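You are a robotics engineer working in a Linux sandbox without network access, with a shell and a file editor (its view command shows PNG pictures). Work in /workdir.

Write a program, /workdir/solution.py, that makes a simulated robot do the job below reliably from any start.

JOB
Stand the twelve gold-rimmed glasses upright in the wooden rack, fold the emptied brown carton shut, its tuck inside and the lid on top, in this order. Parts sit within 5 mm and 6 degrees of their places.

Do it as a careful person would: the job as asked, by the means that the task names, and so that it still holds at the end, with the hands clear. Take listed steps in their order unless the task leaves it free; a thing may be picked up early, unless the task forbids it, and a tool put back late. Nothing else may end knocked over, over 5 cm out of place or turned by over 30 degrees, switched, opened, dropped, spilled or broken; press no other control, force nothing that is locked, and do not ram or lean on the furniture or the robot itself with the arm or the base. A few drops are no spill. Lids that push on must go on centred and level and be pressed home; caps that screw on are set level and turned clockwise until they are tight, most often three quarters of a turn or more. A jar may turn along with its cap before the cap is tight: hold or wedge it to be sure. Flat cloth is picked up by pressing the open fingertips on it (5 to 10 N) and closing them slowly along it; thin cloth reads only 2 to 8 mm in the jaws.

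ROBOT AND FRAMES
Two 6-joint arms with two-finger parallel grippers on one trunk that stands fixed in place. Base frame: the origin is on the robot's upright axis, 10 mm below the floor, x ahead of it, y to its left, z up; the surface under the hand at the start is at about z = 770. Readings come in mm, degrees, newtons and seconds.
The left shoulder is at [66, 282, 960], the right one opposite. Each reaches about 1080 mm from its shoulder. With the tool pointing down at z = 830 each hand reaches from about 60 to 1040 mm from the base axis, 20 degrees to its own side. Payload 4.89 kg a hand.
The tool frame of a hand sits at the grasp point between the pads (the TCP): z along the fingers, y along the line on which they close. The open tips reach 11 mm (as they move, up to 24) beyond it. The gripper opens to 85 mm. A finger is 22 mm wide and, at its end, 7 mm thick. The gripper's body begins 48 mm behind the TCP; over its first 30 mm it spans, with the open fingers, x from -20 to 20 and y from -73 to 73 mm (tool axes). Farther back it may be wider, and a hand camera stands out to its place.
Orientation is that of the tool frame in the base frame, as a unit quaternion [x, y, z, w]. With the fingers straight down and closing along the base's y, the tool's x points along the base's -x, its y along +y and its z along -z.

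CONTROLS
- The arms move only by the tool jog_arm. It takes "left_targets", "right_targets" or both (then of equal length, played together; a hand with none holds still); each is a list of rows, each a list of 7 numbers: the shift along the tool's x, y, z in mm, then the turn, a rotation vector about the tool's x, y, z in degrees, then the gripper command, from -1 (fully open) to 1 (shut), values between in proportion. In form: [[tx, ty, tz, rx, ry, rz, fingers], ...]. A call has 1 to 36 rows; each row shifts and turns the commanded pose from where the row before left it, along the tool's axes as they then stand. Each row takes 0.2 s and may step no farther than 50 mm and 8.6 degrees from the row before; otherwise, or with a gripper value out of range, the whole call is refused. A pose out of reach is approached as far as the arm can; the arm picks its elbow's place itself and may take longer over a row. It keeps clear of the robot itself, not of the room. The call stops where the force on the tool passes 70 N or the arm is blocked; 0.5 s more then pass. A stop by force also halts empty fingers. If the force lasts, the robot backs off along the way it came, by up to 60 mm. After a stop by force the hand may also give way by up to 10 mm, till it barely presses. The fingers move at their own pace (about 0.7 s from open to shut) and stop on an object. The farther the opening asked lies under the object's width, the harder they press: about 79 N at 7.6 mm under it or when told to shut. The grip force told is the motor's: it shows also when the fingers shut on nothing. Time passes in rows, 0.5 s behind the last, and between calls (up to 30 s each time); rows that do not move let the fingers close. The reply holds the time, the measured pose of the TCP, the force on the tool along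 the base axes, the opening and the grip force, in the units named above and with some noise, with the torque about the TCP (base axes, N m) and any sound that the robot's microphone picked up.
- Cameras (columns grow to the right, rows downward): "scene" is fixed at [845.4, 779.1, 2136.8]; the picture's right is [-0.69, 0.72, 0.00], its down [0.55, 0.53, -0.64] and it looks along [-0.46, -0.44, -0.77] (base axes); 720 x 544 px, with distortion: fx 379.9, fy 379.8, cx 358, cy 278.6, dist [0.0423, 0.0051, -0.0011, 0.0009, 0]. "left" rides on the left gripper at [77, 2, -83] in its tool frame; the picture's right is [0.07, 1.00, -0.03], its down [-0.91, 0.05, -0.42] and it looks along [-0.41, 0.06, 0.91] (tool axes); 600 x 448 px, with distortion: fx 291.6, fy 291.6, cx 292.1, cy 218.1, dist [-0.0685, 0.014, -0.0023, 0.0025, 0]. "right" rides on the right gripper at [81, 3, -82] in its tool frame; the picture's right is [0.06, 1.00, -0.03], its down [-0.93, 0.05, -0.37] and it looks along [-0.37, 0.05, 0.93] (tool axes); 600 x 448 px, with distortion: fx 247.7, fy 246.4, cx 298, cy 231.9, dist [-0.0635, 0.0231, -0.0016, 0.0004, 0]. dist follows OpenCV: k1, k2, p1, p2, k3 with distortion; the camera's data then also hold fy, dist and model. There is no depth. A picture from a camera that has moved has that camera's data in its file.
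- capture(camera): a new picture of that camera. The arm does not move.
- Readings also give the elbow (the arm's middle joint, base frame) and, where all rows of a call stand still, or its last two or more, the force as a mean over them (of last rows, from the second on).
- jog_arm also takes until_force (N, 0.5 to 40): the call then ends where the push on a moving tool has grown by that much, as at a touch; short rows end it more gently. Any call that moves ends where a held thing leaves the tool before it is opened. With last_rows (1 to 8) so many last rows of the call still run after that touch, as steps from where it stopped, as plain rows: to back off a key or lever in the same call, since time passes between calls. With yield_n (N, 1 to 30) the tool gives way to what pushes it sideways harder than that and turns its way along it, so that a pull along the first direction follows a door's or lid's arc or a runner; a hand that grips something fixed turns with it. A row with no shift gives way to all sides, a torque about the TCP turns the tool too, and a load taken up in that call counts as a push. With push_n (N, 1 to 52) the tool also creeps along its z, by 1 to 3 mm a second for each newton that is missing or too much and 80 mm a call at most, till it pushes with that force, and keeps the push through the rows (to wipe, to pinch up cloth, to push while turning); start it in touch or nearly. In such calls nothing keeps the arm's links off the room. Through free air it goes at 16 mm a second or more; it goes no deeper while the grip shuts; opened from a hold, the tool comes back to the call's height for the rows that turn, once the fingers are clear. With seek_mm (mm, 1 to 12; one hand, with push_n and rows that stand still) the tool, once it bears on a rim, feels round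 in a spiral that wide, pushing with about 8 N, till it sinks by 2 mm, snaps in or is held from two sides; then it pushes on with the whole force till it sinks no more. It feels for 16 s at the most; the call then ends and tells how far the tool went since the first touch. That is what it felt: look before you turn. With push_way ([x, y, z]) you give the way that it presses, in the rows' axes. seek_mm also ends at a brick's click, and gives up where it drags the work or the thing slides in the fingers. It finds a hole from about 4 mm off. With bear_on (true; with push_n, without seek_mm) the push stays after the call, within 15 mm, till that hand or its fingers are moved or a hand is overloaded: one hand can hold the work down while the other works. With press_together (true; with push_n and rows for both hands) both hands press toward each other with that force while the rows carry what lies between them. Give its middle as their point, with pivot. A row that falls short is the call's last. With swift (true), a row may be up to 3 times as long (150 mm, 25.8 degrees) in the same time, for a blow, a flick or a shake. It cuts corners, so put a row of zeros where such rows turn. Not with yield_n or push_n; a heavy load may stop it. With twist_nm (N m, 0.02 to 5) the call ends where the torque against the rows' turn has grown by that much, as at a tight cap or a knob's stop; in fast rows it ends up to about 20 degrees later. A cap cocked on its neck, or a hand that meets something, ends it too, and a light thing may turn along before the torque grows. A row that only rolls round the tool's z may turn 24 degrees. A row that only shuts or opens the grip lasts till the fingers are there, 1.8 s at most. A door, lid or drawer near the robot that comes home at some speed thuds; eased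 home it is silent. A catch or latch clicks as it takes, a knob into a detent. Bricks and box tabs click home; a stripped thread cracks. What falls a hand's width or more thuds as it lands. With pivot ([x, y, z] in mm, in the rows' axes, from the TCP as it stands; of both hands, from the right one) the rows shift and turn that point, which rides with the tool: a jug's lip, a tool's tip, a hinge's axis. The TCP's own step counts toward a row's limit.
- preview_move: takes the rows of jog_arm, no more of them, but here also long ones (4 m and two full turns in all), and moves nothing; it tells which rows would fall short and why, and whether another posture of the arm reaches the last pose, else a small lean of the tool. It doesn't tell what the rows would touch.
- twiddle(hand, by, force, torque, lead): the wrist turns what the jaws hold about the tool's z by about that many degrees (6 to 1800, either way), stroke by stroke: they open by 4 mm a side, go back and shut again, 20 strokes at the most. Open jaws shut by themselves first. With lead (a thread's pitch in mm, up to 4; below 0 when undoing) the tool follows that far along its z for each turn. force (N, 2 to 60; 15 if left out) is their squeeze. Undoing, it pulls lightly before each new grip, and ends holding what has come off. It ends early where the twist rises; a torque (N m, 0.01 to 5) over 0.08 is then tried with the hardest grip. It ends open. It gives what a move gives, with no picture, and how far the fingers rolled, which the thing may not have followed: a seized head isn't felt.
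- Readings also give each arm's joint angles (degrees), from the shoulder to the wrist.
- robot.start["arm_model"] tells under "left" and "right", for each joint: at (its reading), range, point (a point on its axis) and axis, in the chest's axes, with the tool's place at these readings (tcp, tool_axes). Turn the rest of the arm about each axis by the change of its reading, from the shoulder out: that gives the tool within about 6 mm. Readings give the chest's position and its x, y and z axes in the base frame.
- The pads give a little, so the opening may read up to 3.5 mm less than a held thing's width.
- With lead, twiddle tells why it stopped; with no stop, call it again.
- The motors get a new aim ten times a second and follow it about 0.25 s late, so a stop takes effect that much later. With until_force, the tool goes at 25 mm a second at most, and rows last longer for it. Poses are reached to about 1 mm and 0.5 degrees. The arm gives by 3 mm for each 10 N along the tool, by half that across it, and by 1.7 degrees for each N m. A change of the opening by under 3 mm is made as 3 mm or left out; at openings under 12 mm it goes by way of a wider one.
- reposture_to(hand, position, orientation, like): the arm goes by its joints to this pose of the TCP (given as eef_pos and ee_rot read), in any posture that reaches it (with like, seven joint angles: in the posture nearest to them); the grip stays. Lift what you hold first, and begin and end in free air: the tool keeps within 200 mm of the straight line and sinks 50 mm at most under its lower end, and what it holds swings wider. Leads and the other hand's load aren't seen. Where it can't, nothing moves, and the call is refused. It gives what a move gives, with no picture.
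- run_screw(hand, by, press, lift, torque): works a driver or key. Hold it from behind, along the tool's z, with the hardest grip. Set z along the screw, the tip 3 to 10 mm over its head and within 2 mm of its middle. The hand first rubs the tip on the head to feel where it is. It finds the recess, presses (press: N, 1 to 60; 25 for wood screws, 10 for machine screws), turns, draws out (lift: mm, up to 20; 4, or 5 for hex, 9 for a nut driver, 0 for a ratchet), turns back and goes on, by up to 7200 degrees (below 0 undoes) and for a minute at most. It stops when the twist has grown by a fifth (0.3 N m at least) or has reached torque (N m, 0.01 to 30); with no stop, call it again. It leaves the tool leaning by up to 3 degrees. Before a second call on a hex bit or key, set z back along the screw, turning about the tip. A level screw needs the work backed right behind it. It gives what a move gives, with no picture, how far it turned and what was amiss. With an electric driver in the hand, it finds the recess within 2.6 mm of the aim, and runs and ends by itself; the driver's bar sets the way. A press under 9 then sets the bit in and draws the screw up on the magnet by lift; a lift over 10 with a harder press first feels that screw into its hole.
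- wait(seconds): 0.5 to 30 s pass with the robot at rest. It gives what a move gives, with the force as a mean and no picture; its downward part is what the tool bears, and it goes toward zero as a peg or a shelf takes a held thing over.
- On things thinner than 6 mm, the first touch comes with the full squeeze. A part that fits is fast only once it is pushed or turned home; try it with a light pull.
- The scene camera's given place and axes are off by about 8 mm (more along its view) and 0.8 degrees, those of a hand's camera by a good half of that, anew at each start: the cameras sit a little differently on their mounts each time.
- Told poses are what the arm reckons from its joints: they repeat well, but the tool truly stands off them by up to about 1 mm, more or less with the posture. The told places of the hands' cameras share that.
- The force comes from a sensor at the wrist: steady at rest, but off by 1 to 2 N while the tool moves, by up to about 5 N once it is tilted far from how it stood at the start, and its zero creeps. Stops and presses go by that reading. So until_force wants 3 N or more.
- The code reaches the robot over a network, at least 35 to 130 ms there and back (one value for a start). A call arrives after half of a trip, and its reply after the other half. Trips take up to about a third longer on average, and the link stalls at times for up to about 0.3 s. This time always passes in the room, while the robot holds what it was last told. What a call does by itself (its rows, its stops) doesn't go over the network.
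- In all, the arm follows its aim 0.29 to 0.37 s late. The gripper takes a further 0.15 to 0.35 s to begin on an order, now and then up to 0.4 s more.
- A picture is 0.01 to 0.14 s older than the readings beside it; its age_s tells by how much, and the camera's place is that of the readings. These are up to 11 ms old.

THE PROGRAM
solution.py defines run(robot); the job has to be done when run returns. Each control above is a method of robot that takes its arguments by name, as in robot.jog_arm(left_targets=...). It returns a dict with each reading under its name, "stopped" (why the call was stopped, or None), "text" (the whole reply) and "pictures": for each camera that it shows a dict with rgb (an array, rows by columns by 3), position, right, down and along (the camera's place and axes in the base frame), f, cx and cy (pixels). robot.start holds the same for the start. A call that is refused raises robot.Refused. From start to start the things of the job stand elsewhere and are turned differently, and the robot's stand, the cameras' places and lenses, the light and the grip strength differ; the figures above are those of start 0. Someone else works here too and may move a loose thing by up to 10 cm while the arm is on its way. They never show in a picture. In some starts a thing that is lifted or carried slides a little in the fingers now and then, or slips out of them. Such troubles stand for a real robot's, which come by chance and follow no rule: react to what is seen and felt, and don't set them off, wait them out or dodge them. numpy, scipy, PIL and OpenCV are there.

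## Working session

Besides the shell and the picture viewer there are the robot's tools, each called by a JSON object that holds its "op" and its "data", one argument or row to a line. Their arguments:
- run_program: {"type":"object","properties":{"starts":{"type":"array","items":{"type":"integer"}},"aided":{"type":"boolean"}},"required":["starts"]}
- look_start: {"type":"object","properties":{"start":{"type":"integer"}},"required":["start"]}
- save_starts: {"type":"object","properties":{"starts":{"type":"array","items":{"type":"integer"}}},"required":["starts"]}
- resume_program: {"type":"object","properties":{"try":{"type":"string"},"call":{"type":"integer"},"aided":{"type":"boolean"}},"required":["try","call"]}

Start 0 reads:
t: 0.0
left_eef_pos: [592.5, 311.0, 1073.3]
left_ee_rot: [-0.001, 1.0, 0.0, -0.001]
left_force: [0.0, 0.0, 0.0]
left_torque: [0.0, 0.0, 0.0]
left_finger_gap: 85.1
left_grasp_force: 0.1
left_joint angles: [-2.7, 5.6, 0.0, 94.3, 99.8, 90.0, -2.6]
left_elbow: [100.9, 414.9, 1382.9]
right_eef_pos: [579.3, -213.6, 1123.9]
right_ee_rot: [0.0, 1.0, 0.0, 0.0]
right_force: [0.0, 0.0, 0.0]
right_torque: [0.0, 0.0, 0.0]
right_finger_gap: 85.1
right_grasp_force: 0.1
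right_joint angles: [7.8, 6.9, 0.0, 85.5, 92.3, 90.0, 7.8]
right_elbow: [109.1, -406.1, 1382.0]
chest position: [-0.1, -0.0, 960.0]
chest axes: [[1.0, 0.0, 0.0], [0.0, 1.0, 0.0], [0.0, 0.0, 1.0]]
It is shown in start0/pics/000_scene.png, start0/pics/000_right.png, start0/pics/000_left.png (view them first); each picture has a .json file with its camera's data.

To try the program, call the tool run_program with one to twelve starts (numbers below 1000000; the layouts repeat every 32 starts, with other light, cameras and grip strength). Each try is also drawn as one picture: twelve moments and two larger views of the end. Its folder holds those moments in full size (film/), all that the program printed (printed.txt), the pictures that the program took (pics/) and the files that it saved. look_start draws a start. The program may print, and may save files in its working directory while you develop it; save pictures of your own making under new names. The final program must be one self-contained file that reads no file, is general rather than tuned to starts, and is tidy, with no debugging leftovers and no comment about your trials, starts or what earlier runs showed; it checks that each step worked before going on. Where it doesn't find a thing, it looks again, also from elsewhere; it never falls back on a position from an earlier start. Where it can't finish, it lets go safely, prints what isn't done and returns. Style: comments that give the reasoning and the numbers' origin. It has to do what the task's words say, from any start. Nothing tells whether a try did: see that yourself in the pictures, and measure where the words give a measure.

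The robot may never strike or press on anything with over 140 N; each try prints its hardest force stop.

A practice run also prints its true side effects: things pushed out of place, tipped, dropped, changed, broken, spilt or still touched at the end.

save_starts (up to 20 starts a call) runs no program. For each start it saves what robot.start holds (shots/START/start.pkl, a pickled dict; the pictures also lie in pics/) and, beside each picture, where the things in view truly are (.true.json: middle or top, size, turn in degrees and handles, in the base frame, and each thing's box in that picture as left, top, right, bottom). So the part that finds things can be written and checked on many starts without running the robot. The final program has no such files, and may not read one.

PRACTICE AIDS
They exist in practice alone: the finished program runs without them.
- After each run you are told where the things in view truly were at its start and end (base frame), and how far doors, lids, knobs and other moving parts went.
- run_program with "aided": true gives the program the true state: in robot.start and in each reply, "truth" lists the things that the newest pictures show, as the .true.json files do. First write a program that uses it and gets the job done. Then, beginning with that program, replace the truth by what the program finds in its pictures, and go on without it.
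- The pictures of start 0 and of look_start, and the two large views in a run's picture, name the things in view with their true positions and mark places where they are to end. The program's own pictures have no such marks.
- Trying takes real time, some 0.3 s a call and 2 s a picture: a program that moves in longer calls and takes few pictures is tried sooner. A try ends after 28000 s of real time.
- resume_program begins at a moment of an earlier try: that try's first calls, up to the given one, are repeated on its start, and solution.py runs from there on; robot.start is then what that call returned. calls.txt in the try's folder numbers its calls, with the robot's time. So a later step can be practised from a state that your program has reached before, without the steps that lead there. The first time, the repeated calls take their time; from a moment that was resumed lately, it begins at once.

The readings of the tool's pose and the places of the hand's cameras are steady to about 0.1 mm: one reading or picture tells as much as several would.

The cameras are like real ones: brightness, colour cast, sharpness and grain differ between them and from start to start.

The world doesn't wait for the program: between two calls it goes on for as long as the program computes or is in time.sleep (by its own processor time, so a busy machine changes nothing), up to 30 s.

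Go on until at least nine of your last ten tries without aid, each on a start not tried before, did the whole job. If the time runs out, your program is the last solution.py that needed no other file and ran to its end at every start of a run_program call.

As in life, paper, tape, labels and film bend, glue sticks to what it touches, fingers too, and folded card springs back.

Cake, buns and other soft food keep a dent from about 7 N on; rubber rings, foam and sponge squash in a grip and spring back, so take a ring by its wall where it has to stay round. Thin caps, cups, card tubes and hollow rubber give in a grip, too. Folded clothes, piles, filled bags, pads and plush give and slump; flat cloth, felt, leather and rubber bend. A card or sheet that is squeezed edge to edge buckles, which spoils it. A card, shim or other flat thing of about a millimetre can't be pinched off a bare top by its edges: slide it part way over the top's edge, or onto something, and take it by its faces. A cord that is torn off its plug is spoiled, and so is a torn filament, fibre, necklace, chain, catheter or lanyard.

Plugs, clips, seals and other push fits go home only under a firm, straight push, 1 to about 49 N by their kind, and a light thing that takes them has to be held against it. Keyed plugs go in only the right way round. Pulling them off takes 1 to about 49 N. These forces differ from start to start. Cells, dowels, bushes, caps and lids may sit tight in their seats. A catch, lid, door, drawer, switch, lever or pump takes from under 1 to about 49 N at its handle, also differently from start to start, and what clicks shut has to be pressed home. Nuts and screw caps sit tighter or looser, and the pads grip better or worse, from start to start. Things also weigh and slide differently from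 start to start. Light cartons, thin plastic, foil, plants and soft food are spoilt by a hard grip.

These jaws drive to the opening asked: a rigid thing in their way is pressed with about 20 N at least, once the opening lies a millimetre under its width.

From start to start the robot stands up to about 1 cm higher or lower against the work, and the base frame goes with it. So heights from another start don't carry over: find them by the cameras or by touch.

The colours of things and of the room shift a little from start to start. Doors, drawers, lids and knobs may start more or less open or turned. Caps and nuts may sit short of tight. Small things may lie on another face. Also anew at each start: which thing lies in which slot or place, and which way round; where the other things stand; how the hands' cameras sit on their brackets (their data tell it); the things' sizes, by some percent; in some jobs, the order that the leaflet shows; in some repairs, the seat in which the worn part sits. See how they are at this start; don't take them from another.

```bash
cd /workdir; ls -laR . | head -50; cat start0/pics/*.json; nproc; free -g; python3 -c "import cv2, scipy, numpy; print(cv2.__version__, scipy.__version__, numpy.__version__)"
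```

```text
.:
total 16
drwxr-xr-x  4 agent agent 4096 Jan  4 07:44 .
drwxr-xr-x 22 root  root  4096 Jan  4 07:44 ..
drwxr-xr-x  2 agent agent 4096 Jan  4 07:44 pics
drwxr-xr-x  3 agent agent 4096 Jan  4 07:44 start0

./pics:
total 8
drwxr-xr-x 2 agent agent 4096 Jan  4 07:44 .
drwxr-xr-x 4 agent agent 4096 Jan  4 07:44 ..

./start0:
total 12
drwxr-xr-x 3 agent agent 4096 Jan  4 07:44 .
drwxr-xr-x 4 agent agent 4096 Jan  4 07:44 ..
drwxr-xr-x 2 agent agent 4096 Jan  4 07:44 pics

./start0/pics:
total 1288
drwxr-xr-x 2 agent agent   4096 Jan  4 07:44 .
drwxr-xr-x 3 agent agent   4096 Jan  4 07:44 ..
-rw-r--r-- 1 agent agent    272 Jan  1  1970 000_left.json
-rw-r--r-- 1 agent agent 372641 Jan  1  1970 000_left.png
-rw-r--r-- 1 agent agent    276 Jan  1  1970 000_right.json
-rw-r--r-- 1 agent agent 344277 Jan  1  1970 000_right.png
-rw-r--r-- 1 agent agent    271 Jan  1  1970 000_scene.json
-rw-r--r-- 1 agent agent 575550 Jan  1  1970 000_scene.png
{"position": [516.1, 313.9, 1156.7], "right": [-0.0731, 0.9967, 0.0348], "down": [0.9078, 0.0519, 0.4162], "along": [0.413, 0.062, -0.9086], "f": 291.6, "cx": 292.1, "cy": 218.1, "fy": 291.6, "dist": [-0.0685, 0.014, -0.0023, 0.0025, 0], "model": "radial", "age_s": 0.016}{"position": [498.3, -210.5, 1205.1], "right": [-0.0612, 0.9977, 0.0288], "down": [0.9276, 0.0461, 0.3709], "along": [0.3687, 0.0494, -0.9282], "f": 247.7, "cx": 298.0, "cy": 231.9, "fy": 246.4, "dist": [-0.0635, 0.0231, -0.0016, 0.0004, 0], "model": "radial", "age_s": 0.041}{"position": [845.4, 779.1, 2136.8], "right": [-0.6933, 0.7207, 0.0], "down": [0.5534, 0.5324, -0.6405], "along": [-0.4616, -0.444, -0.768], "f": 379.9, "cx": 358.0, "cy": 278.6, "fy": 379.8, "dist": [0.0423, 0.0051, -0.0011, 0.0009, 0], "model": "radial", "age_s": 0.06}2
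               total        used        free      shared  buff/cache   available
Mem:               3           0           3           0           0           3
Swap:              0           0           0
4.12.0 1.16.1 2.3.5
```

View /workdir/start0/pics/000_scene.png

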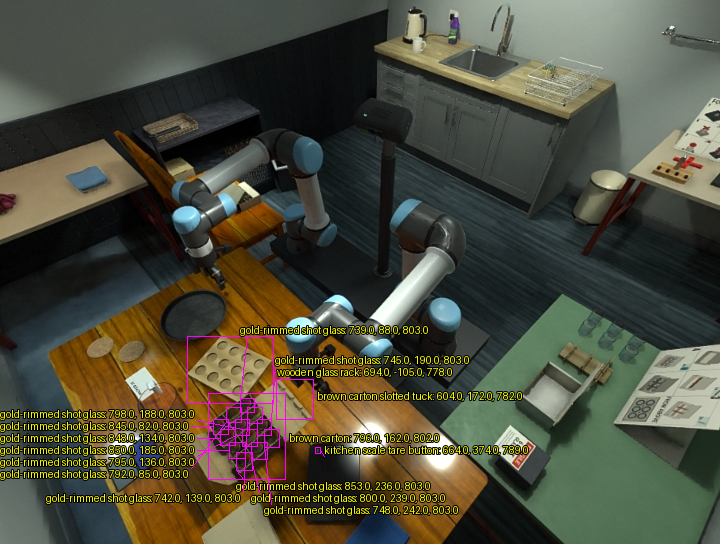

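View /workdir/start0/pics/000_right.png

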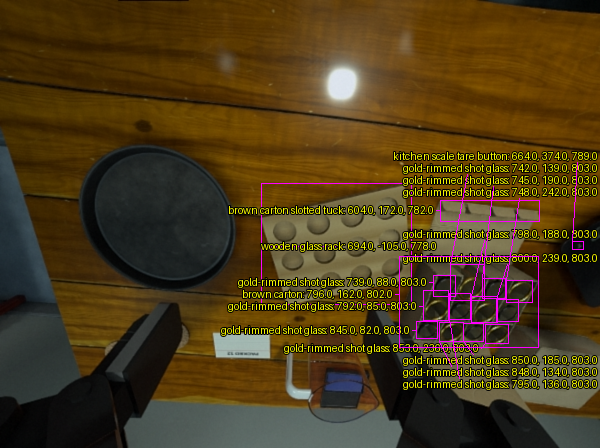

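View /workdir/start0/pics/000_left.png

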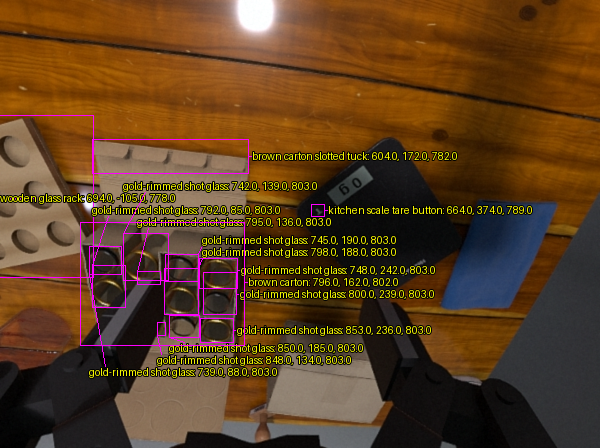

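{"op": "save_starts", "data": {
  "starts": [0,1,2,3,4,5,6,7,8,9,10,11,12,13,14,15]
}}

```text
shots/0: start.pkl, pics/000_scene.true.json, pics/000_right.true.json, pics/000_left.true.json
shots/1: start.pkl, pics/000_scene.true.json, pics/000_right.true.json, pics/000_left.true.json
shots/2: start.pkl, pics/000_scene.true.json, pics/000_right.true.json, pics/000_left.true.json
shots/3: start.pkl, pics/000_scene.true.json, pics/000_right.true.json, pics/000_left.true.json
shots/4: start.pkl, pics/000_scene.true.json, pics/000_right.true.json, pics/000_left.true.json
shots/5: start.pkl, pics/000_scene.true.json, pics/000_right.true.json, pics/000_left.true.json
shots/6: start.pkl, pics/000_scene.true.json, pics/000_right.true.json, pics/000_left.true.json
shots/7: start.pkl, pics/000_scene.true.json, pics/000_right.true.json, pics/000_left.true.json
shots/8: start.pkl, pics/000_scene.true.json, pics/000_right.true.json, pics/000_left.true.json
shots/9: start.pkl, pics/000_scene.true.json, pics/000_right.true.json, pics/000_left.true.json
shots/10: start.pkl, pics/000_scene.true.json, pics/000_right.true.json, pics/000_left.true.json
shots/11: start.pkl, pics/000_scene.true.json, pics/000_right.true.json, pics/000_left.true.json
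shots/12: start.pkl, pics/000_scene.true.json, pics/000_right.true.json, pics/000_left.true.json
shots/13: start.pkl, pics/000_scene.true.json, pics/000_right.true.json, pics/000_left.true.json
shots/14: start.pkl, pics/000_scene.true.json, pics/000_right.true.json, pics/000_left.true.json
shots/15: start.pkl, pics/000_scene.true.json, pics/000_right.true.json, pics/000_left.true.json
```

```bash
cd /workdir; ls -la shots/0 shots/0/pics; cat shots/0/pics/000_scene.true.json; echo; python3 -c "
import pickle
d=pickle.load(open('shots/0/start.pkl','rb'))
for k,v in d.items():
    if k!='pictures': print(k,v)
for k,v in d['pictures'].items():
    print(k,{a:(b if a!='rgb' else b.shape) for a,b in v.items()})
"
```

```text
shots/0:
total 2740
drwxr-xr-x  3 agent agent    4096 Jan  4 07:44 .
drwxr-xr-x 18 agent agent    4096 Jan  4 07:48 ..
drwxr-xr-x  2 agent agent    4096 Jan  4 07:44 pics
-rw-r--r--  1 agent agent 2792762 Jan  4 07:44 start.pkl

shots/0/pics:
total 1292
drwxr-xr-x 2 agent agent   4096 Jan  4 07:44 .
drwxr-xr-x 3 agent agent   4096 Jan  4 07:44 ..
-rw-r--r-- 1 agent agent    272 Jan  1  1970 000_left.json
-rw-r--r-- 1 agent agent 371078 Jan  1  1970 000_left.png
-rw-r--r-- 1 agent agent   2962 Jan  1  1970 000_left.true.json
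-rw-r--r-- 1 agent agent    276 Jan  1  1970 000_right.json
-rw-r--r-- 1 agent agent 335054 Jan  1  1970 000_right.png
-rw-r--r-- 1 agent agent   2996 Jan  1  1970 000_right.true.json
-rw-r--r-- 1 agent agent    271 Jan  1  1970 000_scene.json
-rw-r--r-- 1 agent agent 579626 Jan  1  1970 000_scene.png
-rw-r--r-- 1 agent agent   2996 Jan  1  1970 000_scene.true.json
{"time_s": 0.0, "things": [{"name": "wooden glass rack", "centre": [694.0, -105.0, 778.0], "size": [255.0, 193.0, 18.0], "yaw": -74.0, "tilt": 0, "foot_top_z": [769.0, 787.0], "box": [187, 336, 273, 403]}, {"name": "gold-rimmed shot glass", "centre": [853.0, 236.0, 803.0], "size": [46.0, 46.0, 63.0], "yaw": -93.0, "tilt": 0, "foot_top_z": [771.0, 835.0], "box": [236, 452, 252, 470]}, {"name": "gold-rimmed shot glass", "centre": [850.0, 185.0, 803.0], "size": [46.0, 46.0, 63.0], "yaw": -93.0, "tilt": 180, "foot_top_z": [771.0, 835.0], "box": [229, 442, 245, 458]}, {"name": "gold-rimmed shot glass", "centre": [848.0, 134.0, 803.0], "size": [46.0, 46.0, 63.0], "yaw": -93.0, "tilt": 0, "foot_top_z": [771.0, 835.0], "box": [220, 429, 235, 445]}, {"name": "gold-rimmed shot glass", "centre": [845.0, 82.0, 803.0], "size": [46.0, 46.0, 63.0], "yaw": -93.0, "tilt": 180, "foot_top_z": [771.0, 835.0], "box": [213, 419, 228, 434]}, {"name": "gold-rimmed shot glass", "centre": [800.0, 239.0, 803.0], "size": [46.0, 46.0, 63.0], "yaw": -93.0, "tilt": 180, "foot_top_z": [771.0, 835.0], "box": [251, 442, 267, 459]}, {"name": "gold-rimmed shot glass", "centre": [798.0, 188.0, 803.0], "size": [46.0, 46.0, 63.0], "yaw": -93.0, "tilt": 0, "foot_top_z": [771.0, 835.0], "box": [242, 429, 257, 446]}, {"name": "gold-rimmed shot glass", "centre": [795.0, 136.0, 803.0], "size": [46.0, 46.0, 63.0], "yaw": -93.0, "tilt": 180, "foot_top_z":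 [771.0, 835.0], "box": [235, 419, 249, 435]}, {"name": "gold-rimmed shot glass", "centre": [792.0, 85.0, 803.0], "size": [46.0, 46.0, 63.0], "yaw": -93.0, "tilt": 0, "foot_top_z": [771.0, 835.0], "box": [226, 407, 241, 422]}, {"name": "gold-rimmed shot glass", "centre": [748.0, 242.0, 803.0], "size": [46.0, 46.0, 63.0], "yaw": -93.0, "tilt": 0, "foot_top_z": [771.0, 835.0], "box": [264, 429, 279, 447]}, {"name": "gold-rimmed shot glass", "centre": [745.0, 190.0, 803.0], "size": [46.0, 46.0, 63.0], "yaw": -93.0, "tilt": 180, "foot_top_z": [771.0, 835.0], "box": [257, 419, 271, 435]}, {"name": "gold-rimmed shot glass", "centre": [742.0, 139.0, 803.0], "size": [46.0, 46.0, 63.0], "yaw": -93.0, "tilt": 0, "foot_top_z": [771.0, 835.0], "box": [247, 407, 262, 423]}, {"name": "gold-rimmed shot glass", "centre": [739.0, 88.0, 803.0], "size": [46.0, 46.0, 63.0], "yaw": -93.0, "tilt": 180, "foot_top_z": [771.0, 835.0], "box": [240, 398, 254, 412]}, {"name": "brown carton", "centre": [796.0, 162.0, 802.0], "size": [207.0, 164.0, 65.0], "yaw": -93.0, "tilt": 0, "foot_top_z": [769.0, 835.0], "box": [208, 393, 285, 479]}, {"name": "kitchen scale tare button", "centre": [664.0, 374.0, 789.0], "handles": [[664.0, 374.0, 790.0]], "moves": "slides", "axis": [0.0, 0.0, -1.0], "now": -0.0, "shut_open": [0.0, 2.0], "box": [315, 447, 320, 453]}, {"name": "brown carton slotted tuck", "centre": [604.0, 172.0, 782.0], "moves": "turns", "axis": [0.05, 1.0, 0.0], "pivot": [597.0, 173.0, 774.0], "now": 40.0, "shut_open": [0.0, 80.0], "box": [276, 379, 313, 419]}]}
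stopped None
text t: 0.0
left_eef_pos: [592.5, 311.0, 1073.3]
left_ee_rot: [-0.001, 1.0, 0.0, -0.001]
left_force: [0.0, 0.0, 0.0]
left_torque: [0.0, 0.0, 0.0]
left_finger_gap: 85.1
left_grasp_force: 0.1
left_joint angles: [-2.7, 5.6, 0.0, 94.3, 99.8, 90.0, -2.6]
left_elbow: [100.9, 414.9, 1382.9]
right_eef_pos: [579.3, -213.6, 1123.9]
right_ee_rot: [0.0, 1.0, 0.0, 0.0]
right_force: [0.0, 0.0, 0.0]
right_torque: [0.0, 0.0, 0.0]
right_finger_gap: 85.1
right_grasp_force: 0.1
right_joint angles: [7.8, 6.9, 0.0, 85.5, 92.3, 90.0, 7.8]
right_elbow: [109.1, -406.1, 1382.0]
chest position: [-0.1, -0.0, 960.0]
chest axes: [[1.0, 0.0, 0.0], [0.0, 1.0, 0.0], [0.0, 0.0, 1.0]]
t 0.0
left_eef_pos [592.5, 311.0, 1073.3]
left_ee_rot [-0.001, 1.0, 0.0, -0.001]
left_force [0.0, 0.0, 0.0]
left_torque [0.0, 0.0, 0.0]
left_finger_gap 85.1
left_grasp_force 0.1
left_joint angles [-2.7, 5.6, 0.0, 94.3, 99.8, 90.0, -2.6]
left_elbow [100.9, 414.9, 1382.9]
right_eef_pos [579.3, -213.6, 1123.9]
right_ee_rot [0.0, 1.0, 0.0, 0.0]
right_force [0.0, 0.0, 0.0]
right_torque [0.0, 0.0, 0.0]
right_finger_gap 85.1
right_grasp_force 0.1
right_joint angles [7.8, 6.9, 0.0, 85.5, 92.3, 90.0, 7.8]
right_elbow [109.1, -406.1, 1382.0]
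chest position [-0.1, -0.0, 960.0]
chest axes [[1.0, 0.0, 0.0], [0.0, 1.0, 0.0], [0.0, 0.0, 1.0]]
arm_model {'left': {'at': [-2.7, 5.55, 0.0, 94.35, 99.76, 90.03, -2.64], 'range': [[-170.0, 170.0], [-95.0, 112.0], [0.0, 0.0], [2.0, 164.0], [-66.0, 273.0], [-170.0, 170.0], [-175.0, 175.0]], 'point': [[60.0, 420.0, 0.0], [66.5, 282.2, 0.0], [66.5, 282.2, 0.0], [101.4, 414.9, 423.0], [487.1, 433.2, 355.6], [493.1, 306.3, 355.6], [592.8, 311.1, 255.4]], 'axis': [[0.0, 0.0, -1.0], [-0.0472, 0.9989, 0.0], [0.0, 0.0, 0.0], [-0.0472, 0.9989, 0.0], [0.0472, -0.9989, 0.0], [0.9989, 0.0472, -0.0024], [0.0024, -0.0005, 1.0]], 'slides': [False, False, False, False, False, False, False], 'tcp': [592.4, 311.1, 113.3], 'tool_axes': [[-1.0, -0.0011, 0.0024], [-0.0011, 1.0, 0.0005], [-0.0024, 0.0005, -1.0]]}, 'right': {'at': [7.8, 6.87, 0.0, 85.45, 92.3, 90.01, 7.81], 'range': [[-170.0, 170.0], [-95.0, 112.0], [0.0, 0.0], [2.0, 164.0], [-66.0, 273.0], [-170.0, 170.0], [-175.0, 175.0]], 'point': [[60.0, -420.0, 0.0], [41.3, -283.3, 0.0], [41.3, -283.3, 0.0], [109.5, -406.2, 421.9], [497.5, -353.0, 406.0], [480.3, -227.2, 406.0], [579.3, -213.6, 306.0]], 'axis': [[0.0, 0.0, 1.0], [-0.1357, 0.9907, 0.0], [0.0, 0.0, 0.0], [-0.1357, 0.9907, 0.0], [0.1357, -0.9907, 0.0], [-0.9908, -0.1357, 0.0006], [-0.0005, -0.0002, -1.0]], 'slides': [False, False, False, False, False, False, False], 'tcp': [579.2, -213.7, 163.9], 'tool_axes': [[-1.0, 0.0001, 0.0005], [0.0001, 1.0, -0.0002], [-0.0005, -0.0002, -1.0]]}}
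scene {'position': array([ 845.4,  779.1, 2136.8]), 'right': array([-0.6933,  0.7207,  0.    ]), 'down': array([ 0.5534,  0.5324, -0.6405]), 'along': array([-0.4616, -0.444 , -0.768 ]), 'f': 379.9, 'cx': 358.0, 'cy': 278.6, 'fy': 379.8, 'dist': array([ 0.0423,  0.0051, -0.0011,  0.0009,  0.    ]), 'model': 'radial', 'age_s': 0.06, 'rgb': (544, 720, 3)}
right {'position': array([ 498.3, -210.5, 1205.1]), 'right': array([-0.0612,  0.9977,  0.0288]), 'down': array([0.9276, 0.0461, 0.3709]), 'along': array([ 0.3687,  0.0494, -0.9282]), 'f': 247.7, 'cx': 298.0, 'cy': 231.9, 'fy': 246.4, 'dist': array([-0.0635,  0.0231, -0.0016,  0.0004,  0.    ]), 'model': 'radial', 'age_s': 0.041, 'rgb': (448, 600, 3)}
left {'position': array([ 516.1,  313.9, 1156.7]), 'right': array([-0.0731,  0.9967,  0.0348]), 'down': array([0.9078, 0.0519, 0.4162]), 'along': array([ 0.413 ,  0.062 , -0.9086]), 'f': 291.6, 'cx': 292.1, 'cy': 218.1, 'fy': 291.6, 'dist': array([-0.0685,  0.014 , -0.0023,  0.0025,  0.    ]), 'model': 'radial', 'age_s': 0.016, 'rgb': (448, 600, 3)}
```

{"op": "save_starts", "data": {
  "starts": [16,17,18,19,20,21,22,23,24,25,26,27,28,29,30,31]
}}

```text
shots/16: start.pkl, pics/000_scene.true.json, pics/000_right.true.json, pics/000_left.true.json
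shots/17: start.pkl, pics/000_scene.true.json, pics/000_right.true.json, pics/000_left.true.json
shots/18: start.pkl, pics/000_scene.true.json, pics/000_right.true.json, pics/000_left.true.json
shots/19: start.pkl, pics/000_scene.true.json, pics/000_right.true.json, pics/000_left.true.json
shots/20: start.pkl, pics/000_scene.true.json, pics/000_right.true.json, pics/000_left.true.json
shots/21: start.pkl, pics/000_scene.true.json, pics/000_right.true.json, pics/000_left.true.json
shots/22: start.pkl, pics/000_scene.true.json, pics/000_right.true.json, pics/000_left.true.json
shots/23: start.pkl, pics/000_scene.true.json, pics/000_right.true.json, pics/000_left.true.json
shots/24: start.pkl, pics/000_scene.true.json, pics/000_right.true.json, pics/000_left.true.json
shots/25: start.pkl, pics/000_scene.true.json, pics/000_right.true.json, pics/000_left.true.json
shots/26: start.pkl, pics/000_scene.true.json, pics/000_right.true.json, pics/000_left.true.json
shots/27: start.pkl, pics/000_scene.true.json, pics/000_right.true.json, pics/000_left.true.json
shots/28: start.pkl, pics/000_scene.true.json, pics/000_right.true.json, pics/000_left.true.json
shots/29: start.pkl, pics/000_scene.true.json, pics/000_right.true.json, pics/000_left.true.json
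shots/30: start.pkl, pics/000_scene.true.json, pics/000_right.true.json, pics/000_left.true.json
shots/31: start.pkl, pics/000_scene.true.json, pics/000_right.true.json, pics/000_left.true.json
```

```bash
cd /workdir; cat > summ.py <<'E'
import json,pickle,numpy as np
for s in range(32):
    th={}
    gl={}
    for c in ['scene','left','right']:
        d=json.load(open(f'shots/{s}/pics/000_{c}.true.json'))
        for t in d['things']:
            if 'gold' in t['name']: gl[tuple(t['centre'])]=t
            else: th[t['name']]=t
    st=pickle.load(open(f'shots/{s}/start.pkl','rb'))
    r=th['wooden glass rack'];c=th['brown carton']
    g=list(gl.values())
    print(s,'rack',r['centre'],r['size'],r['yaw'],'| carton',c['centre'],c['size'],c['yaw'],'| g',len(g),g[0]['size'],''.join('U' if x['tilt']<10 else 'D' if x['tilt']>170 else '?' for x in g), 'L',st['left_eef_pos'],'R',st['right_eef_pos'])
    for k,t in th.items():
        if k not in('wooden glass rack','brown carton'): print('      ',k,{a:b for a,b in t.items() if a not in('name','box','moves')})
E
python3 summ.py
```

```text
0 rack [694.0, -105.0, 778.0] [255.0, 193.0, 18.0] -74.0 | carton [796.0, 162.0, 802.0] [207.0, 164.0, 65.0] -93.0 | g 12 [46.0, 46.0, 63.0] UDUDDUDUUDUD L [592.5, 311.0, 1073.3] R [579.3, -213.6, 1123.9]
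       kitchen scale tare button {'centre': [664.0, 374.0, 789.0], 'handles': [[664.0, 374.0, 790.0]], 'axis': [0.0, 0.0, -1.0], 'now': -0.0, 'shut_open': [0.0, 2.0]}
       brown carton slotted tuck {'centre': [604.0, 172.0, 782.0], 'axis': [0.05, 1.0, 0.0], 'pivot': [597.0, 173.0, 774.0], 'now': 40.0, 'shut_open': [0.0, 80.0]}
1 rack [757.0, -52.0, 770.0] [259.0, 196.0, 18.0] -94.0 | carton [837.0, 232.0, 794.0] [210.0, 166.0, 66.0] -107.0 | g 12 [46.0, 46.0, 64.0] UDUDDUDUUDUD L [633.7, 356.7, 1034.2] R [556.7, -62.8, 1059.6]
       brown carton slotted tuck {'centre': [651.0, 290.0, 773.0], 'axis': [0.3, 0.95, 0.0], 'pivot': [644.0, 293.0, 766.0], 'now': 40.0, 'shut_open': [0.0, 80.0]}
       kitchen scale tare button {'centre': [705.0, 450.0, 780.0], 'handles': [[705.0, 450.0, 781.0]], 'axis': [0.0, 0.0, -1.0], 'now': -0.0, 'shut_open': [0.0, 2.0]}
2 rack [736.0, -100.0, 765.0] [272.0, 206.0, 19.0] -101.0 | carton [827.0, 174.0, 790.0] [221.0, 174.0, 70.0] -101.0 | g 12 [49.0, 49.0, 68.0] UDUDDUDUUDUD L [541.8, 341.8, 1018.0] R [545.7, -127.0, 1054.2]
       kitchen scale tare button {'centre': [639.0, 383.0, 774.0], 'handles': [[639.0, 383.0, 776.0]], 'axis': [0.0, 0.0, -1.0], 'now': -0.0, 'shut_open': [0.0, 2.0]}
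       brown carton slotted tuck {'centre': [626.0, 213.0, 768.0], 'axis': [0.19, 0.98, 0.0], 'pivot': [618.0, 215.0, 760.0], 'now': 40.0, 'shut_open': [0.0, 80.0]}
3 rack [670.0, -179.0, 762.0] [276.0, 209.0, 19.0] -96.0 | carton [779.0, 84.0, 787.0] [225.0, 177.0, 71.0] -94.0 | g 12 [50.0, 50.0, 69.0] UDUDDUDUUDUD L [506.6, 239.7, 1081.8] R [662.0, -255.8, 1062.8]
       kitchen scale tare button {'centre': [612.0, 327.0, 771.0], 'handles': [[612.0, 327.0, 773.0]], 'axis': [0.0, 0.0, -1.0], 'now': -0.0, 'shut_open': [0.0, 2.0]}
       measuring jug {'centre': [890.0, -180.0, 825.0], 'size': [173.0, 120.0, 145.0], 'yaw': -144.0, 'tilt': 0, 'foot_top_z': [752.0, 897.0], 'handles': [[825.0, -227.0, 832.0]]}
4 rack [763.0, 11.0, 774.0] [270.0, 205.0, 19.0] -86.0 | carton [791.0, 289.0, 799.0] [220.0, 173.0, 69.0] -85.0 | g 12 [49.0, 49.0, 67.0] UDUDDUDUUDUD L [509.3, 388.8, 1043.7] R [469.0, -70.2, 1127.2]
       kitchen scale tare button {'centre': [626.0, 467.0, 784.0], 'handles': [[626.0, 467.0, 785.0]], 'axis': [0.0, 0.0, -1.0], 'now': -0.0, 'shut_open': [0.0, 2.0]}
       brown carton slotted tuck {'centre': [587.0, 269.0, 777.0], 'axis': [-0.1, 1.0, 0.0], 'pivot': [580.0, 269.0, 769.0], 'now': 40.0, 'shut_open': [0.0, 80.0]}
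5 rack [678.0, -113.0, 778.0] [249.0, 189.0, 18.0] -87.0 | carton [786.0, 157.0, 801.0] [203.0, 160.0, 64.0] -89.0 | g 12 [45.0, 45.0, 62.0] UDUDDUDUUDUD L [643.1, 379.6, 1099.8] R [538.5, -155.0, 1088.5]
       kitchen scale tare button {'centre': [603.0, 420.0, 788.0], 'handles': [[603.0, 420.0, 789.0]], 'axis': [0.0, 0.0, -1.0], 'now': -0.0, 'shut_open': [0.0, 2.0]}
       kitchen scale {'centre': [689.0, 475.0, 778.0], 'size': [170.0, 220.0, 18.0], 'yaw': -90.0, 'tilt': 0, 'foot_top_z': [769.0, 787.0]}
6 rack [711.0, -20.0, 761.0] [273.0, 207.0, 19.0] -72.0 | carton [771.0, 270.0, 786.0] [222.0, 175.0, 70.0] -94.0 | g 12 [49.0, 49.0, 68.0] UDUDDUDUUDUD L [493.8, 442.2, 1054.1] R [473.6, -30.0, 1101.6]
       kitchen scale tare button {'centre': [534.0, 527.0, 770.0], 'handles': [[534.0, 527.0, 772.0]], 'axis': [0.0, 0.0, -1.0], 'now': -0.0, 'shut_open': [0.0, 2.0]}
       brown carton slotted tuck {'centre': [565.0, 286.0, 764.0], 'axis': [0.08, 1.0, 0.0], 'pivot': [558.0, 286.0, 756.0], 'now': 40.0, 'shut_open': [0.0, 80.0]}
7 rack [655.0, -73.0, 767.0] [262.0, 198.0, 18.0] -88.0 | carton [740.0, 215.0, 791.0] [213.0, 168.0, 67.0] -90.0 | g 12 [47.0, 47.0, 65.0] UDUDDUDUUDUD L [598.3, 450.0, 1033.9] R [557.4, -58.9, 1037.9]
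       kitchen scale tare button {'centre': [556.0, 481.0, 776.0], 'handles': [[556.0, 481.0, 778.0]], 'axis': [0.0, 0.0, -1.0], 'now': -0.0, 'shut_open': [0.0, 2.0]}
       kitchen scale {'centre': [653.0, 511.0, 766.0], 'size': [170.0, 220.0, 18.0], 'yaw': -106.0, 'tilt': 0, 'foot_top_z': [757.0, 775.0]}
8 rack [747.0, -97.0, 763.0] [251.0, 190.0, 18.0] -97.0 | carton [803.0, 190.0, 786.0] [204.0, 160.0, 64.0] -84.0 | g 12 [45.0, 45.0, 62.0] UDUDDUDUUDUD L [626.7, 377.5, 1024.1] R [554.0, -85.6, 1027.5]
       kitchen scale tare button {'centre': [653.0, 446.0, 773.0], 'handles': [[653.0, 446.0, 775.0]], 'axis': [0.0, 0.0, -1.0], 'now': -0.0, 'shut_open': [0.0, 2.0]}
       kitchen scale {'centre': [745.0, 491.0, 763.0], 'size': [170.0, 220.0, 18.0], 'yaw': -96.0, 'tilt': 0, 'foot_top_z': [754.0, 772.0]}
9 rack [593.0, -119.0, 769.0] [250.0, 189.0, 18.0] -89.0 | carton [674.0, 155.0, 792.0] [203.0, 160.0, 64.0] -89.0 | g 12 [45.0, 45.0, 62.0] UDUDDUDUUDUD L [548.8, 339.2, 1060.4] R [675.4, -257.5, 1064.2]
       kitchen scale tare button {'centre': [505.0, 349.0, 780.0], 'handles': [[505.0, 349.0, 781.0]], 'axis': [0.0, 0.0, -1.0], 'now': -0.0, 'shut_open': [0.0, 2.0]}
       kitchen scale {'centre': [562.0, 434.0, 769.0], 'size': [170.0, 220.0, 18.0], 'yaw': -67.0, 'tilt': 0, 'foot_top_z': [760.0, 778.0]}
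10 rack [742.0, 2.0, 768.0] [264.0, 200.0, 19.0] -78.0 | carton [794.0, 287.0, 793.0] [214.0, 169.0, 67.0] -78.0 | g 12 [47.0, 47.0, 66.0] UDUDDUDUUDUD L [568.2, 402.7, 1078.4] R [552.8, -94.2, 1025.8]
       kitchen scale tare button {'centre': [567.0, 502.0, 778.0], 'handles': [[567.0, 502.0, 779.0]], 'axis': [0.0, 0.0, -1.0], 'now': -0.0, 'shut_open': [0.0, 2.0]}
       brown carton slotted tuck {'centre': [599.0, 246.0, 771.0], 'axis': [-0.2, 0.98, 0.0], 'pivot': [592.0, 245.0, 764.0], 'now': 40.0, 'shut_open': [0.0, 80.0]}
11 rack [727.0, -133.0, 778.0] [270.0, 205.0, 19.0] -113.0 | carton [829.0, 145.0, 803.0] [219.0, 173.0, 69.0] -113.0 | g 12 [49.0, 49.0, 67.0] UDUDDUDUUDUD L [605.7, 309.5, 1117.1] R [663.8, -231.0, 1037.8]
       kitchen scale tare button {'centre': [624.0, 368.0, 787.0], 'handles': [[624.0, 368.0, 789.0]], 'axis': [0.0, 0.0, -1.0], 'now': -0.0, 'shut_open': [0.0, 2.0]}
       round tray {'centre': [667.0, -452.0, 781.0], 'size': [266.0, 266.0, 26.0], 'yaw': -115.0, 'tilt': 0, 'foot_top_z': [768.0, 794.0]}
12 rack [707.0, -47.0, 775.0] [275.0, 208.0, 19.0] -91.0 | carton [787.0, 226.0, 801.0] [224.0, 176.0, 70.0] -90.0 | g 12 [49.0, 49.0, 68.0] UDUDDUDUUDUD L [490.2, 272.1, 1108.7] R [549.5, -113.0, 1117.1]
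       brown carton slotted tuck {'centre': [579.0, 224.0, 779.0], 'axis': [-0.01, 1.0, 0.0], 'pivot': [572.0, 224.0, 771.0], 'now': 40.0, 'shut_open': [0.0, 80.0]}
       brown carton top flap {'centre': [600.0, 224.0, 769.0], 'handles': [[573.0, 224.0, 770.0]], 'axis': [0.01, -1.0, 0.0], 'pivot': [628.0, 224.0, 768.0], 'now': 87.1, 'shut_open': [0.0, 100.0]}
13 rack [685.0, -52.0, 776.0] [254.0, 193.0, 18.0] -64.0 | carton [706.0, 235.0, 800.0] [206.0, 163.0, 65.0] -72.0 | g 12 [46.0, 46.0, 63.0] UDUDDUDUUDUD L [620.2, 474.1, 1113.8] R [543.5, -136.5, 1101.1]
       kitchen scale {'centre': [594.0, 500.0, 776.0], 'size': [170.0, 220.0, 18.0], 'yaw': -91.0, 'tilt': 0, 'foot_top_z': [767.0, 785.0]}
       kitchen scale tare button {'centre': [507.0, 447.0, 786.0], 'handles': [[507.0, 447.0, 788.0]], 'axis': [0.0, 0.0, -1.0], 'now': -0.0, 'shut_open': [0.0, 2.0]}
14 rack [736.0, -139.0, 770.0] [255.0, 193.0, 18.0] -87.0 | carton [831.0, 159.0, 793.0] [207.0, 164.0, 65.0] -91.0 | g 12 [46.0, 46.0, 63.0] UDUDDUDUUDUD L [519.5, 339.6, 1075.1] R [534.3, -168.8, 1039.6]
       kitchen scale tare button {'centre': [694.0, 373.0, 780.0], 'handles': [[694.0, 373.0, 781.0]], 'axis': [0.0, 0.0, -1.0], 'now': -0.0, 'shut_open': [0.0, 2.0]}
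       brown carton slotted tuck {'centre': [638.0, 161.0, 773.0], 'axis': [0.01, 1.0, 0.0], 'pivot': [631.0, 161.0, 765.0], 'now': 40.0, 'shut_open': [0.0, 80.0]}
15 rack [732.0, -131.0, 777.0] [274.0, 208.0, 19.0] -104.0 | carton [844.0, 133.0, 802.0] [223.0, 176.0, 70.0] -108.0 | g 12 [49.0, 49.0, 68.0] UDUDDUDUUDUD L [551.4, 342.2, 1102.5] R [538.6, -155.8, 1112.7]
       kitchen scale tare button {'centre': [635.0, 456.0, 786.0], 'handles': [[635.0, 456.0, 788.0]], 'axis': [0.0, 0.0, -1.0], 'now': -0.0, 'shut_open': [0.0, 2.0]}
       brown carton slotted tuck {'centre': [647.0, 198.0, 780.0], 'axis': [0.31, 0.95, 0.0], 'pivot': [640.0, 200.0, 772.0], 'now': 40.0, 'shut_open': [0.0, 80.0]}
16 rack [705.0, 3.0, 767.0] [254.0, 192.0, 18.0] -63.0 | carton [760.0, 283.0, 790.0] [206.0, 163.0, 65.0] -84.0 | g 12 [46.0, 46.0, 63.0] UDUDDUDUUDUD L [534.8, 451.2, 1063.9] R [473.9, -26.6, 1117.6]
       kitchen scale tare button {'centre': [572.0, 501.0, 777.0], 'handles': [[572.0, 501.0, 778.0]], 'axis': [0.0, 0.0, -1.0], 'now': -0.0, 'shut_open': [0.0, 2.0]}
       kitchen scale {'centre': [636.0, 581.0, 767.0], 'size': [170.0, 220.0, 18.0], 'yaw': -71.0, 'tilt': 0, 'foot_top_z': [758.0, 776.0]}
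17 rack [782.0, -139.0, 770.0] [266.0, 202.0, 19.0] -96.0 | carton [846.0, 144.0, 794.0] [216.0, 170.0, 68.0] -81.0 | g 12 [48.0, 48.0, 66.0] UDUDDUDUUDUD L [511.2, 231.1, 1081.1] R [526.6, -191.9, 1122.2]
       brown carton slotted tuck {'centre': [648.0, 114.0, 773.0], 'axis': [-0.15, 0.99, 0.0], 'pivot': [641.0, 112.0, 765.0], 'now': 40.0, 'shut_open': [0.0, 80.0]}
       brown carton top flap {'centre': [668.0, 117.0, 764.0], 'handles': [[642.0, 113.0, 765.0]], 'axis': [0.15, -0.99, 0.0], 'pivot': [695.0, 121.0, 763.0], 'now': 87.1, 'shut_open': [0.0, 100.0]}
18 rack [783.0, -129.0, 766.0] [258.0, 195.0, 18.0] -65.0 | carton [857.0, 170.0, 789.0] [209.0, 165.0, 66.0] -99.0 | g 12 [46.0, 46.0, 64.0] UDUDDUDUUDUD L [539.0, 298.3, 1081.0] R [544.0, -134.3, 1047.6]
       brown carton slotted tuck {'centre': [665.0, 202.0, 769.0], 'axis': [0.16, 0.99, 0.0], 'pivot': [658.0, 203.0, 761.0], 'now': 40.0, 'shut_open': [0.0, 80.0]}
       kitchen scale tare button {'centre': [725.0, 374.0, 776.0], 'handles': [[725.0, 374.0, 777.0]], 'axis': [0.0, 0.0, -1.0], 'now': -0.0, 'shut_open': [0.0, 2.0]}
19 rack [770.0, -158.0, 763.0] [239.0, 181.0, 17.0] -77.0 | carton [850.0, 117.0, 785.0] [194.0, 153.0, 61.0] -93.0 | g 12 [43.0, 43.0, 59.0] UDUDDUDUUDUD L [664.7, 392.0, 1008.4] R [676.9, -196.8, 1022.5]
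       kitchen scale tare button {'centre': [732.0, 370.0, 773.0], 'handles': [[732.0, 370.0, 775.0]], 'axis': [0.0, 0.0, -1.0], 'now': -0.0, 'shut_open': [0.0, 2.0]}
       kitchen scale {'centre': [821.0, 420.0, 763.0], 'size': [170.0, 220.0, 18.0], 'yaw': -94.0, 'tilt': 0, 'foot_top_z': [754.0, 772.0]}
20 rack [673.0, -185.0, 765.0] [266.0, 201.0, 19.0] -112.0 | carton [771.0, 73.0, 790.0] [216.0, 170.0, 68.0] -104.0 | g 12 [48.0, 48.0, 66.0] UDUDDUDUUDUD L [692.9, 318.5, 1042.9] R [565.5, -252.2, 1082.9]
       kitchen scale tare button {'centre': [618.0, 368.0, 775.0], 'handles': [[618.0, 368.0, 776.0]], 'axis': [0.0, 0.0, -1.0], 'now': -0.0, 'shut_open': [0.0, 2.0]}
       kitchen scale {'centre': [708.0, 417.0, 765.0], 'size': [170.0, 220.0, 18.0], 'yaw': -94.0, 'tilt': 0, 'foot_top_z': [756.0, 774.0]}
21 rack [706.0, -91.0, 766.0] [264.0, 200.0, 19.0] -98.0 | carton [766.0, 196.0, 791.0] [215.0, 169.0, 68.0] -83.0 | g 12 [47.0, 47.0, 66.0] UDUDDUDUUDUD L [602.0, 395.9, 1093.9] R [551.6, -102.7, 1019.2]
       kitchen scale tare button {'centre': [604.0, 446.0, 776.0], 'handles': [[604.0, 446.0, 777.0]], 'axis': [0.0, 0.0, -1.0], 'now': -0.0, 'shut_open': [0.0, 2.0]}
       kitchen scale {'centre': [685.0, 508.0, 766.0], 'size': [170.0, 220.0, 18.0], 'yaw': -85.0, 'tilt': 0, 'foot_top_z': [757.0, 775.0]}
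22 rack [715.0, -100.0, 763.0] [247.0, 187.0, 17.0] -72.0 | carton [800.0, 167.0, 785.0] [200.0, 158.0, 63.0] -87.0 | g 12 [44.0, 44.0, 61.0] UDUDDUDUUDUD L [644.2, 427.0, 1049.8] R [523.1, -200.9, 1111.5]
       kitchen scale tare button {'centre': [596.0, 410.0, 773.0], 'handles': [[596.0, 410.0, 774.0]], 'axis': [0.0, 0.0, -1.0], 'now': -0.0, 'shut_open': [0.0, 2.0]}
       kitchen scale {'centre': [692.0, 444.0, 763.0], 'size': [170.0, 220.0, 18.0], 'yaw': -103.0, 'tilt': 0, 'foot_top_z': [754.0, 772.0]}
23 rack [766.0, -87.0, 767.0] [276.0, 209.0, 19.0] -77.0 | carton [833.0, 211.0, 792.0] [224.0, 177.0, 71.0] -96.0 | g 12 [50.0, 50.0, 69.0] UDUDDUDUUDUD L [548.3, 319.0, 1098.9] R [552.6, -94.8, 1107.7]
       brown carton slotted tuck {'centre': [626.0, 232.0, 770.0], 'axis': [0.1, 0.99, 0.0], 'pivot': [618.0, 232.0, 762.0], 'now': 40.0, 'shut_open': [0.0, 80.0]}
       brown carton top flap {'centre': [647.0, 229.0, 760.0], 'handles': [[620.0, 232.0, 762.0]], 'axis': [-0.1, -0.99, 0.0], 'pivot': [675.0, 227.0, 759.0], 'now': 87.1, 'shut_open': [0.0, 100.0]}
24 rack [759.0, -54.0, 773.0] [263.0, 200.0, 19.0] -88.0 | carton [824.0, 223.0, 797.0] [214.0, 169.0, 67.0] -94.0 | g 12 [47.0, 47.0, 65.0] UDUDDUDUUDUD L [496.4, 406.7, 1031.2] R [609.1, -183.4, 1083.0]
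       kitchen scale tare button {'centre': [617.0, 442.0, 782.0], 'handles': [[617.0, 442.0, 784.0]], 'axis': [0.0, 0.0, -1.0], 'now': -0.0, 'shut_open': [0.0, 2.0]}
       brown carton slotted tuck {'centre': [625.0, 238.0, 776.0], 'axis': [0.08, 1.0, 0.0], 'pivot': [618.0, 239.0, 768.0], 'now': 40.0, 'shut_open': [0.0, 80.0]}
25 rack [735.0, -43.0, 762.0] [269.0, 204.0, 19.0] -78.0 | carton [797.0, 239.0, 787.0] [219.0, 172.0, 69.0] -96.0 | g 12 [48.0, 48.0, 67.0] UDUDDUDUUDUD L [599.2, 425.5, 1080.4] R [624.9, -134.7, 1042.6]
       kitchen scale tare button {'centre': [635.0, 488.0, 772.0], 'handles': [[635.0, 488.0, 773.0]], 'axis': [0.0, 0.0, -1.0], 'now': -0.0, 'shut_open': [0.0, 2.0]}
       brown carton slotted tuck {'centre': [595.0, 259.0, 765.0], 'axis': [0.1, 1.0, 0.0], 'pivot': [588.0, 260.0, 758.0], 'now': 40.0, 'shut_open': [0.0, 80.0]}
26 rack [672.0, -36.0, 775.0] [268.0, 203.0, 19.0] -97.0 | carton [724.0, 256.0, 800.0] [218.0, 172.0, 69.0] -87.0 | g 12 [48.0, 48.0, 67.0] UDUDDUDUUDUD L [659.9, 426.8, 1024.3] R [552.6, -93.9, 1042.8]
       spare carton top flap {'centre': [794.0, 534.0, 837.0], 'handles': [[820.0, 533.0, 837.0]], 'axis': [-0.04, -1.0, 0.0], 'pivot': [766.0, 535.0, 837.0], 'now': -0.0, 'shut_open': [0.0, 100.0]}
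       spare carton front wall {'centre': [766.0, 535.0, 803.0], 'handles': [[766.0, 535.0, 833.0]], 'axis': [-0.04, -1.0, 0.0], 'pivot': [766.0, 535.0, 768.0], 'now': -0.0, 'shut_open': [0.0, 90.0]}
27 rack [696.0, -190.0, 762.0] [250.0, 190.0, 18.0] -86.0 | carton [784.0, 81.0, 785.0] [203.0, 160.0, 64.0] -115.0 | g 12 [45.0, 45.0, 62.0] UDUDDUDUUDUD L [596.7, 210.6, 1095.2] R [536.7, -161.7, 1055.7]
       brown carton slotted tuck {'centre': [613.0, 162.0, 765.0], 'axis': [0.43, 0.9, 0.0], 'pivot': [607.0, 165.0, 758.0], 'now': 40.0, 'shut_open': [0.0, 80.0]}
       brown carton top flap {'centre': [631.0, 154.0, 756.0], 'handles': [[608.0, 164.0, 758.0]], 'axis': [-0.43, -0.9, 0.0], 'pivot': [654.0, 143.0, 755.0], 'now': 87.0, 'shut_open': [0.0, 100.0]}
28 rack [687.0, -115.0, 776.0] [244.0, 185.0, 17.0] -80.0 | carton [795.0, 153.0, 799.0] [199.0, 157.0, 63.0] -82.0 | g 12 [44.0, 44.0, 61.0] UDUDDUDUUDUD L [616.2, 389.5, 1044.3] R [535.7, -164.2, 1094.5]
       kitchen scale tare button {'centre': [604.0, 417.0, 787.0], 'handles': [[604.0, 417.0, 788.0]], 'axis': [0.0, 0.0, -1.0], 'now': -0.0, 'shut_open': [0.0, 2.0]}
       kitchen scale {'centre': [696.0, 462.0, 777.0], 'size': [170.0, 220.0, 18.0], 'yaw': -97.0, 'tilt': 0, 'foot_top_z': [768.0, 786.0]}
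29 rack [756.0, -96.0, 768.0] [274.0, 207.0, 19.0] -104.0 | carton [828.0, 183.0, 793.0] [222.0, 175.0, 70.0] -99.0 | g 12 [49.0, 49.0, 68.0] UDUDDUDUUDUD L [595.8, 412.3, 1049.1] R [543.2, -138.0, 1080.4]
       kitchen scale tare button {'centre': [609.0, 425.0, 777.0], 'handles': [[609.0, 425.0, 779.0]], 'axis': [0.0, 0.0, -1.0], 'now': -0.0, 'shut_open': [0.0, 2.0]}
       kitchen scale {'centre': [695.0, 481.0, 767.0], 'size': [170.0, 220.0, 18.0], 'yaw': -90.0, 'tilt': 0, 'foot_top_z': [758.0, 776.0]}
30 rack [838.0, -19.0, 761.0] [242.0, 183.0, 17.0] -75.0 | carton [851.0, 261.0, 783.0] [196.0, 155.0, 62.0] -101.0 | g 12 [43.0, 43.0, 60.0] UDUDDUDUUDUD L [560.7, 409.4, 1085.0] R [625.1, -139.2, 1026.6]
       kitchen scale tare button {'centre': [651.0, 475.0, 772.0], 'handles': [[651.0, 475.0, 773.0]], 'axis': [0.0, 0.0, -1.0], 'now': -0.0, 'shut_open': [0.0, 2.0]}
       brown carton slotted tuck {'centre': [672.0, 294.0, 764.0], 'axis': [0.19, 0.98, 0.0], 'pivot': [665.0, 296.0, 757.0], 'now': 40.0, 'shut_open': [0.0, 80.0]}
31 rack [679.0, -31.0, 765.0] [268.0, 203.0, 19.0] -88.0 | carton [701.0, 255.0, 790.0] [218.0, 172.0, 69.0] -101.0 | g 12 [48.0, 48.0, 67.0] UDUDDUDUUDUD L [532.5, 371.4, 1081.0] R [548.3, -117.1, 1119.8]
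       brown carton slotted tuck {'centre': [501.0, 292.0, 768.0], 'axis': [0.19, 0.98, 0.0], 'pivot': [494.0, 294.0, 760.0], 'now': 40.0, 'shut_open': [0.0, 80.0]}
       brown carton top flap {'centre': [522.0, 288.0, 759.0], 'handles': [[496.0, 293.0, 760.0]], 'axis': [-0.19, -0.98, 0.0], 'pivot': [549.0, 283.0, 757.0], 'now': 87.1, 'shut_open': [0.0, 100.0]}
```

```bash
cd /workdir; mkdir -p v; python3 -c "
import cv2,numpy as np
for c in ['scene','left','right']:
    im=cv2.imread(f'shots/0/pics/000_{c}.png'); cv2.imwrite(f'v/{c}0.png',cv2.resize(im,None,fx=2,fy=2,interpolation=cv2.INTER_CUBIC))
"
```

```text
(no output)
```

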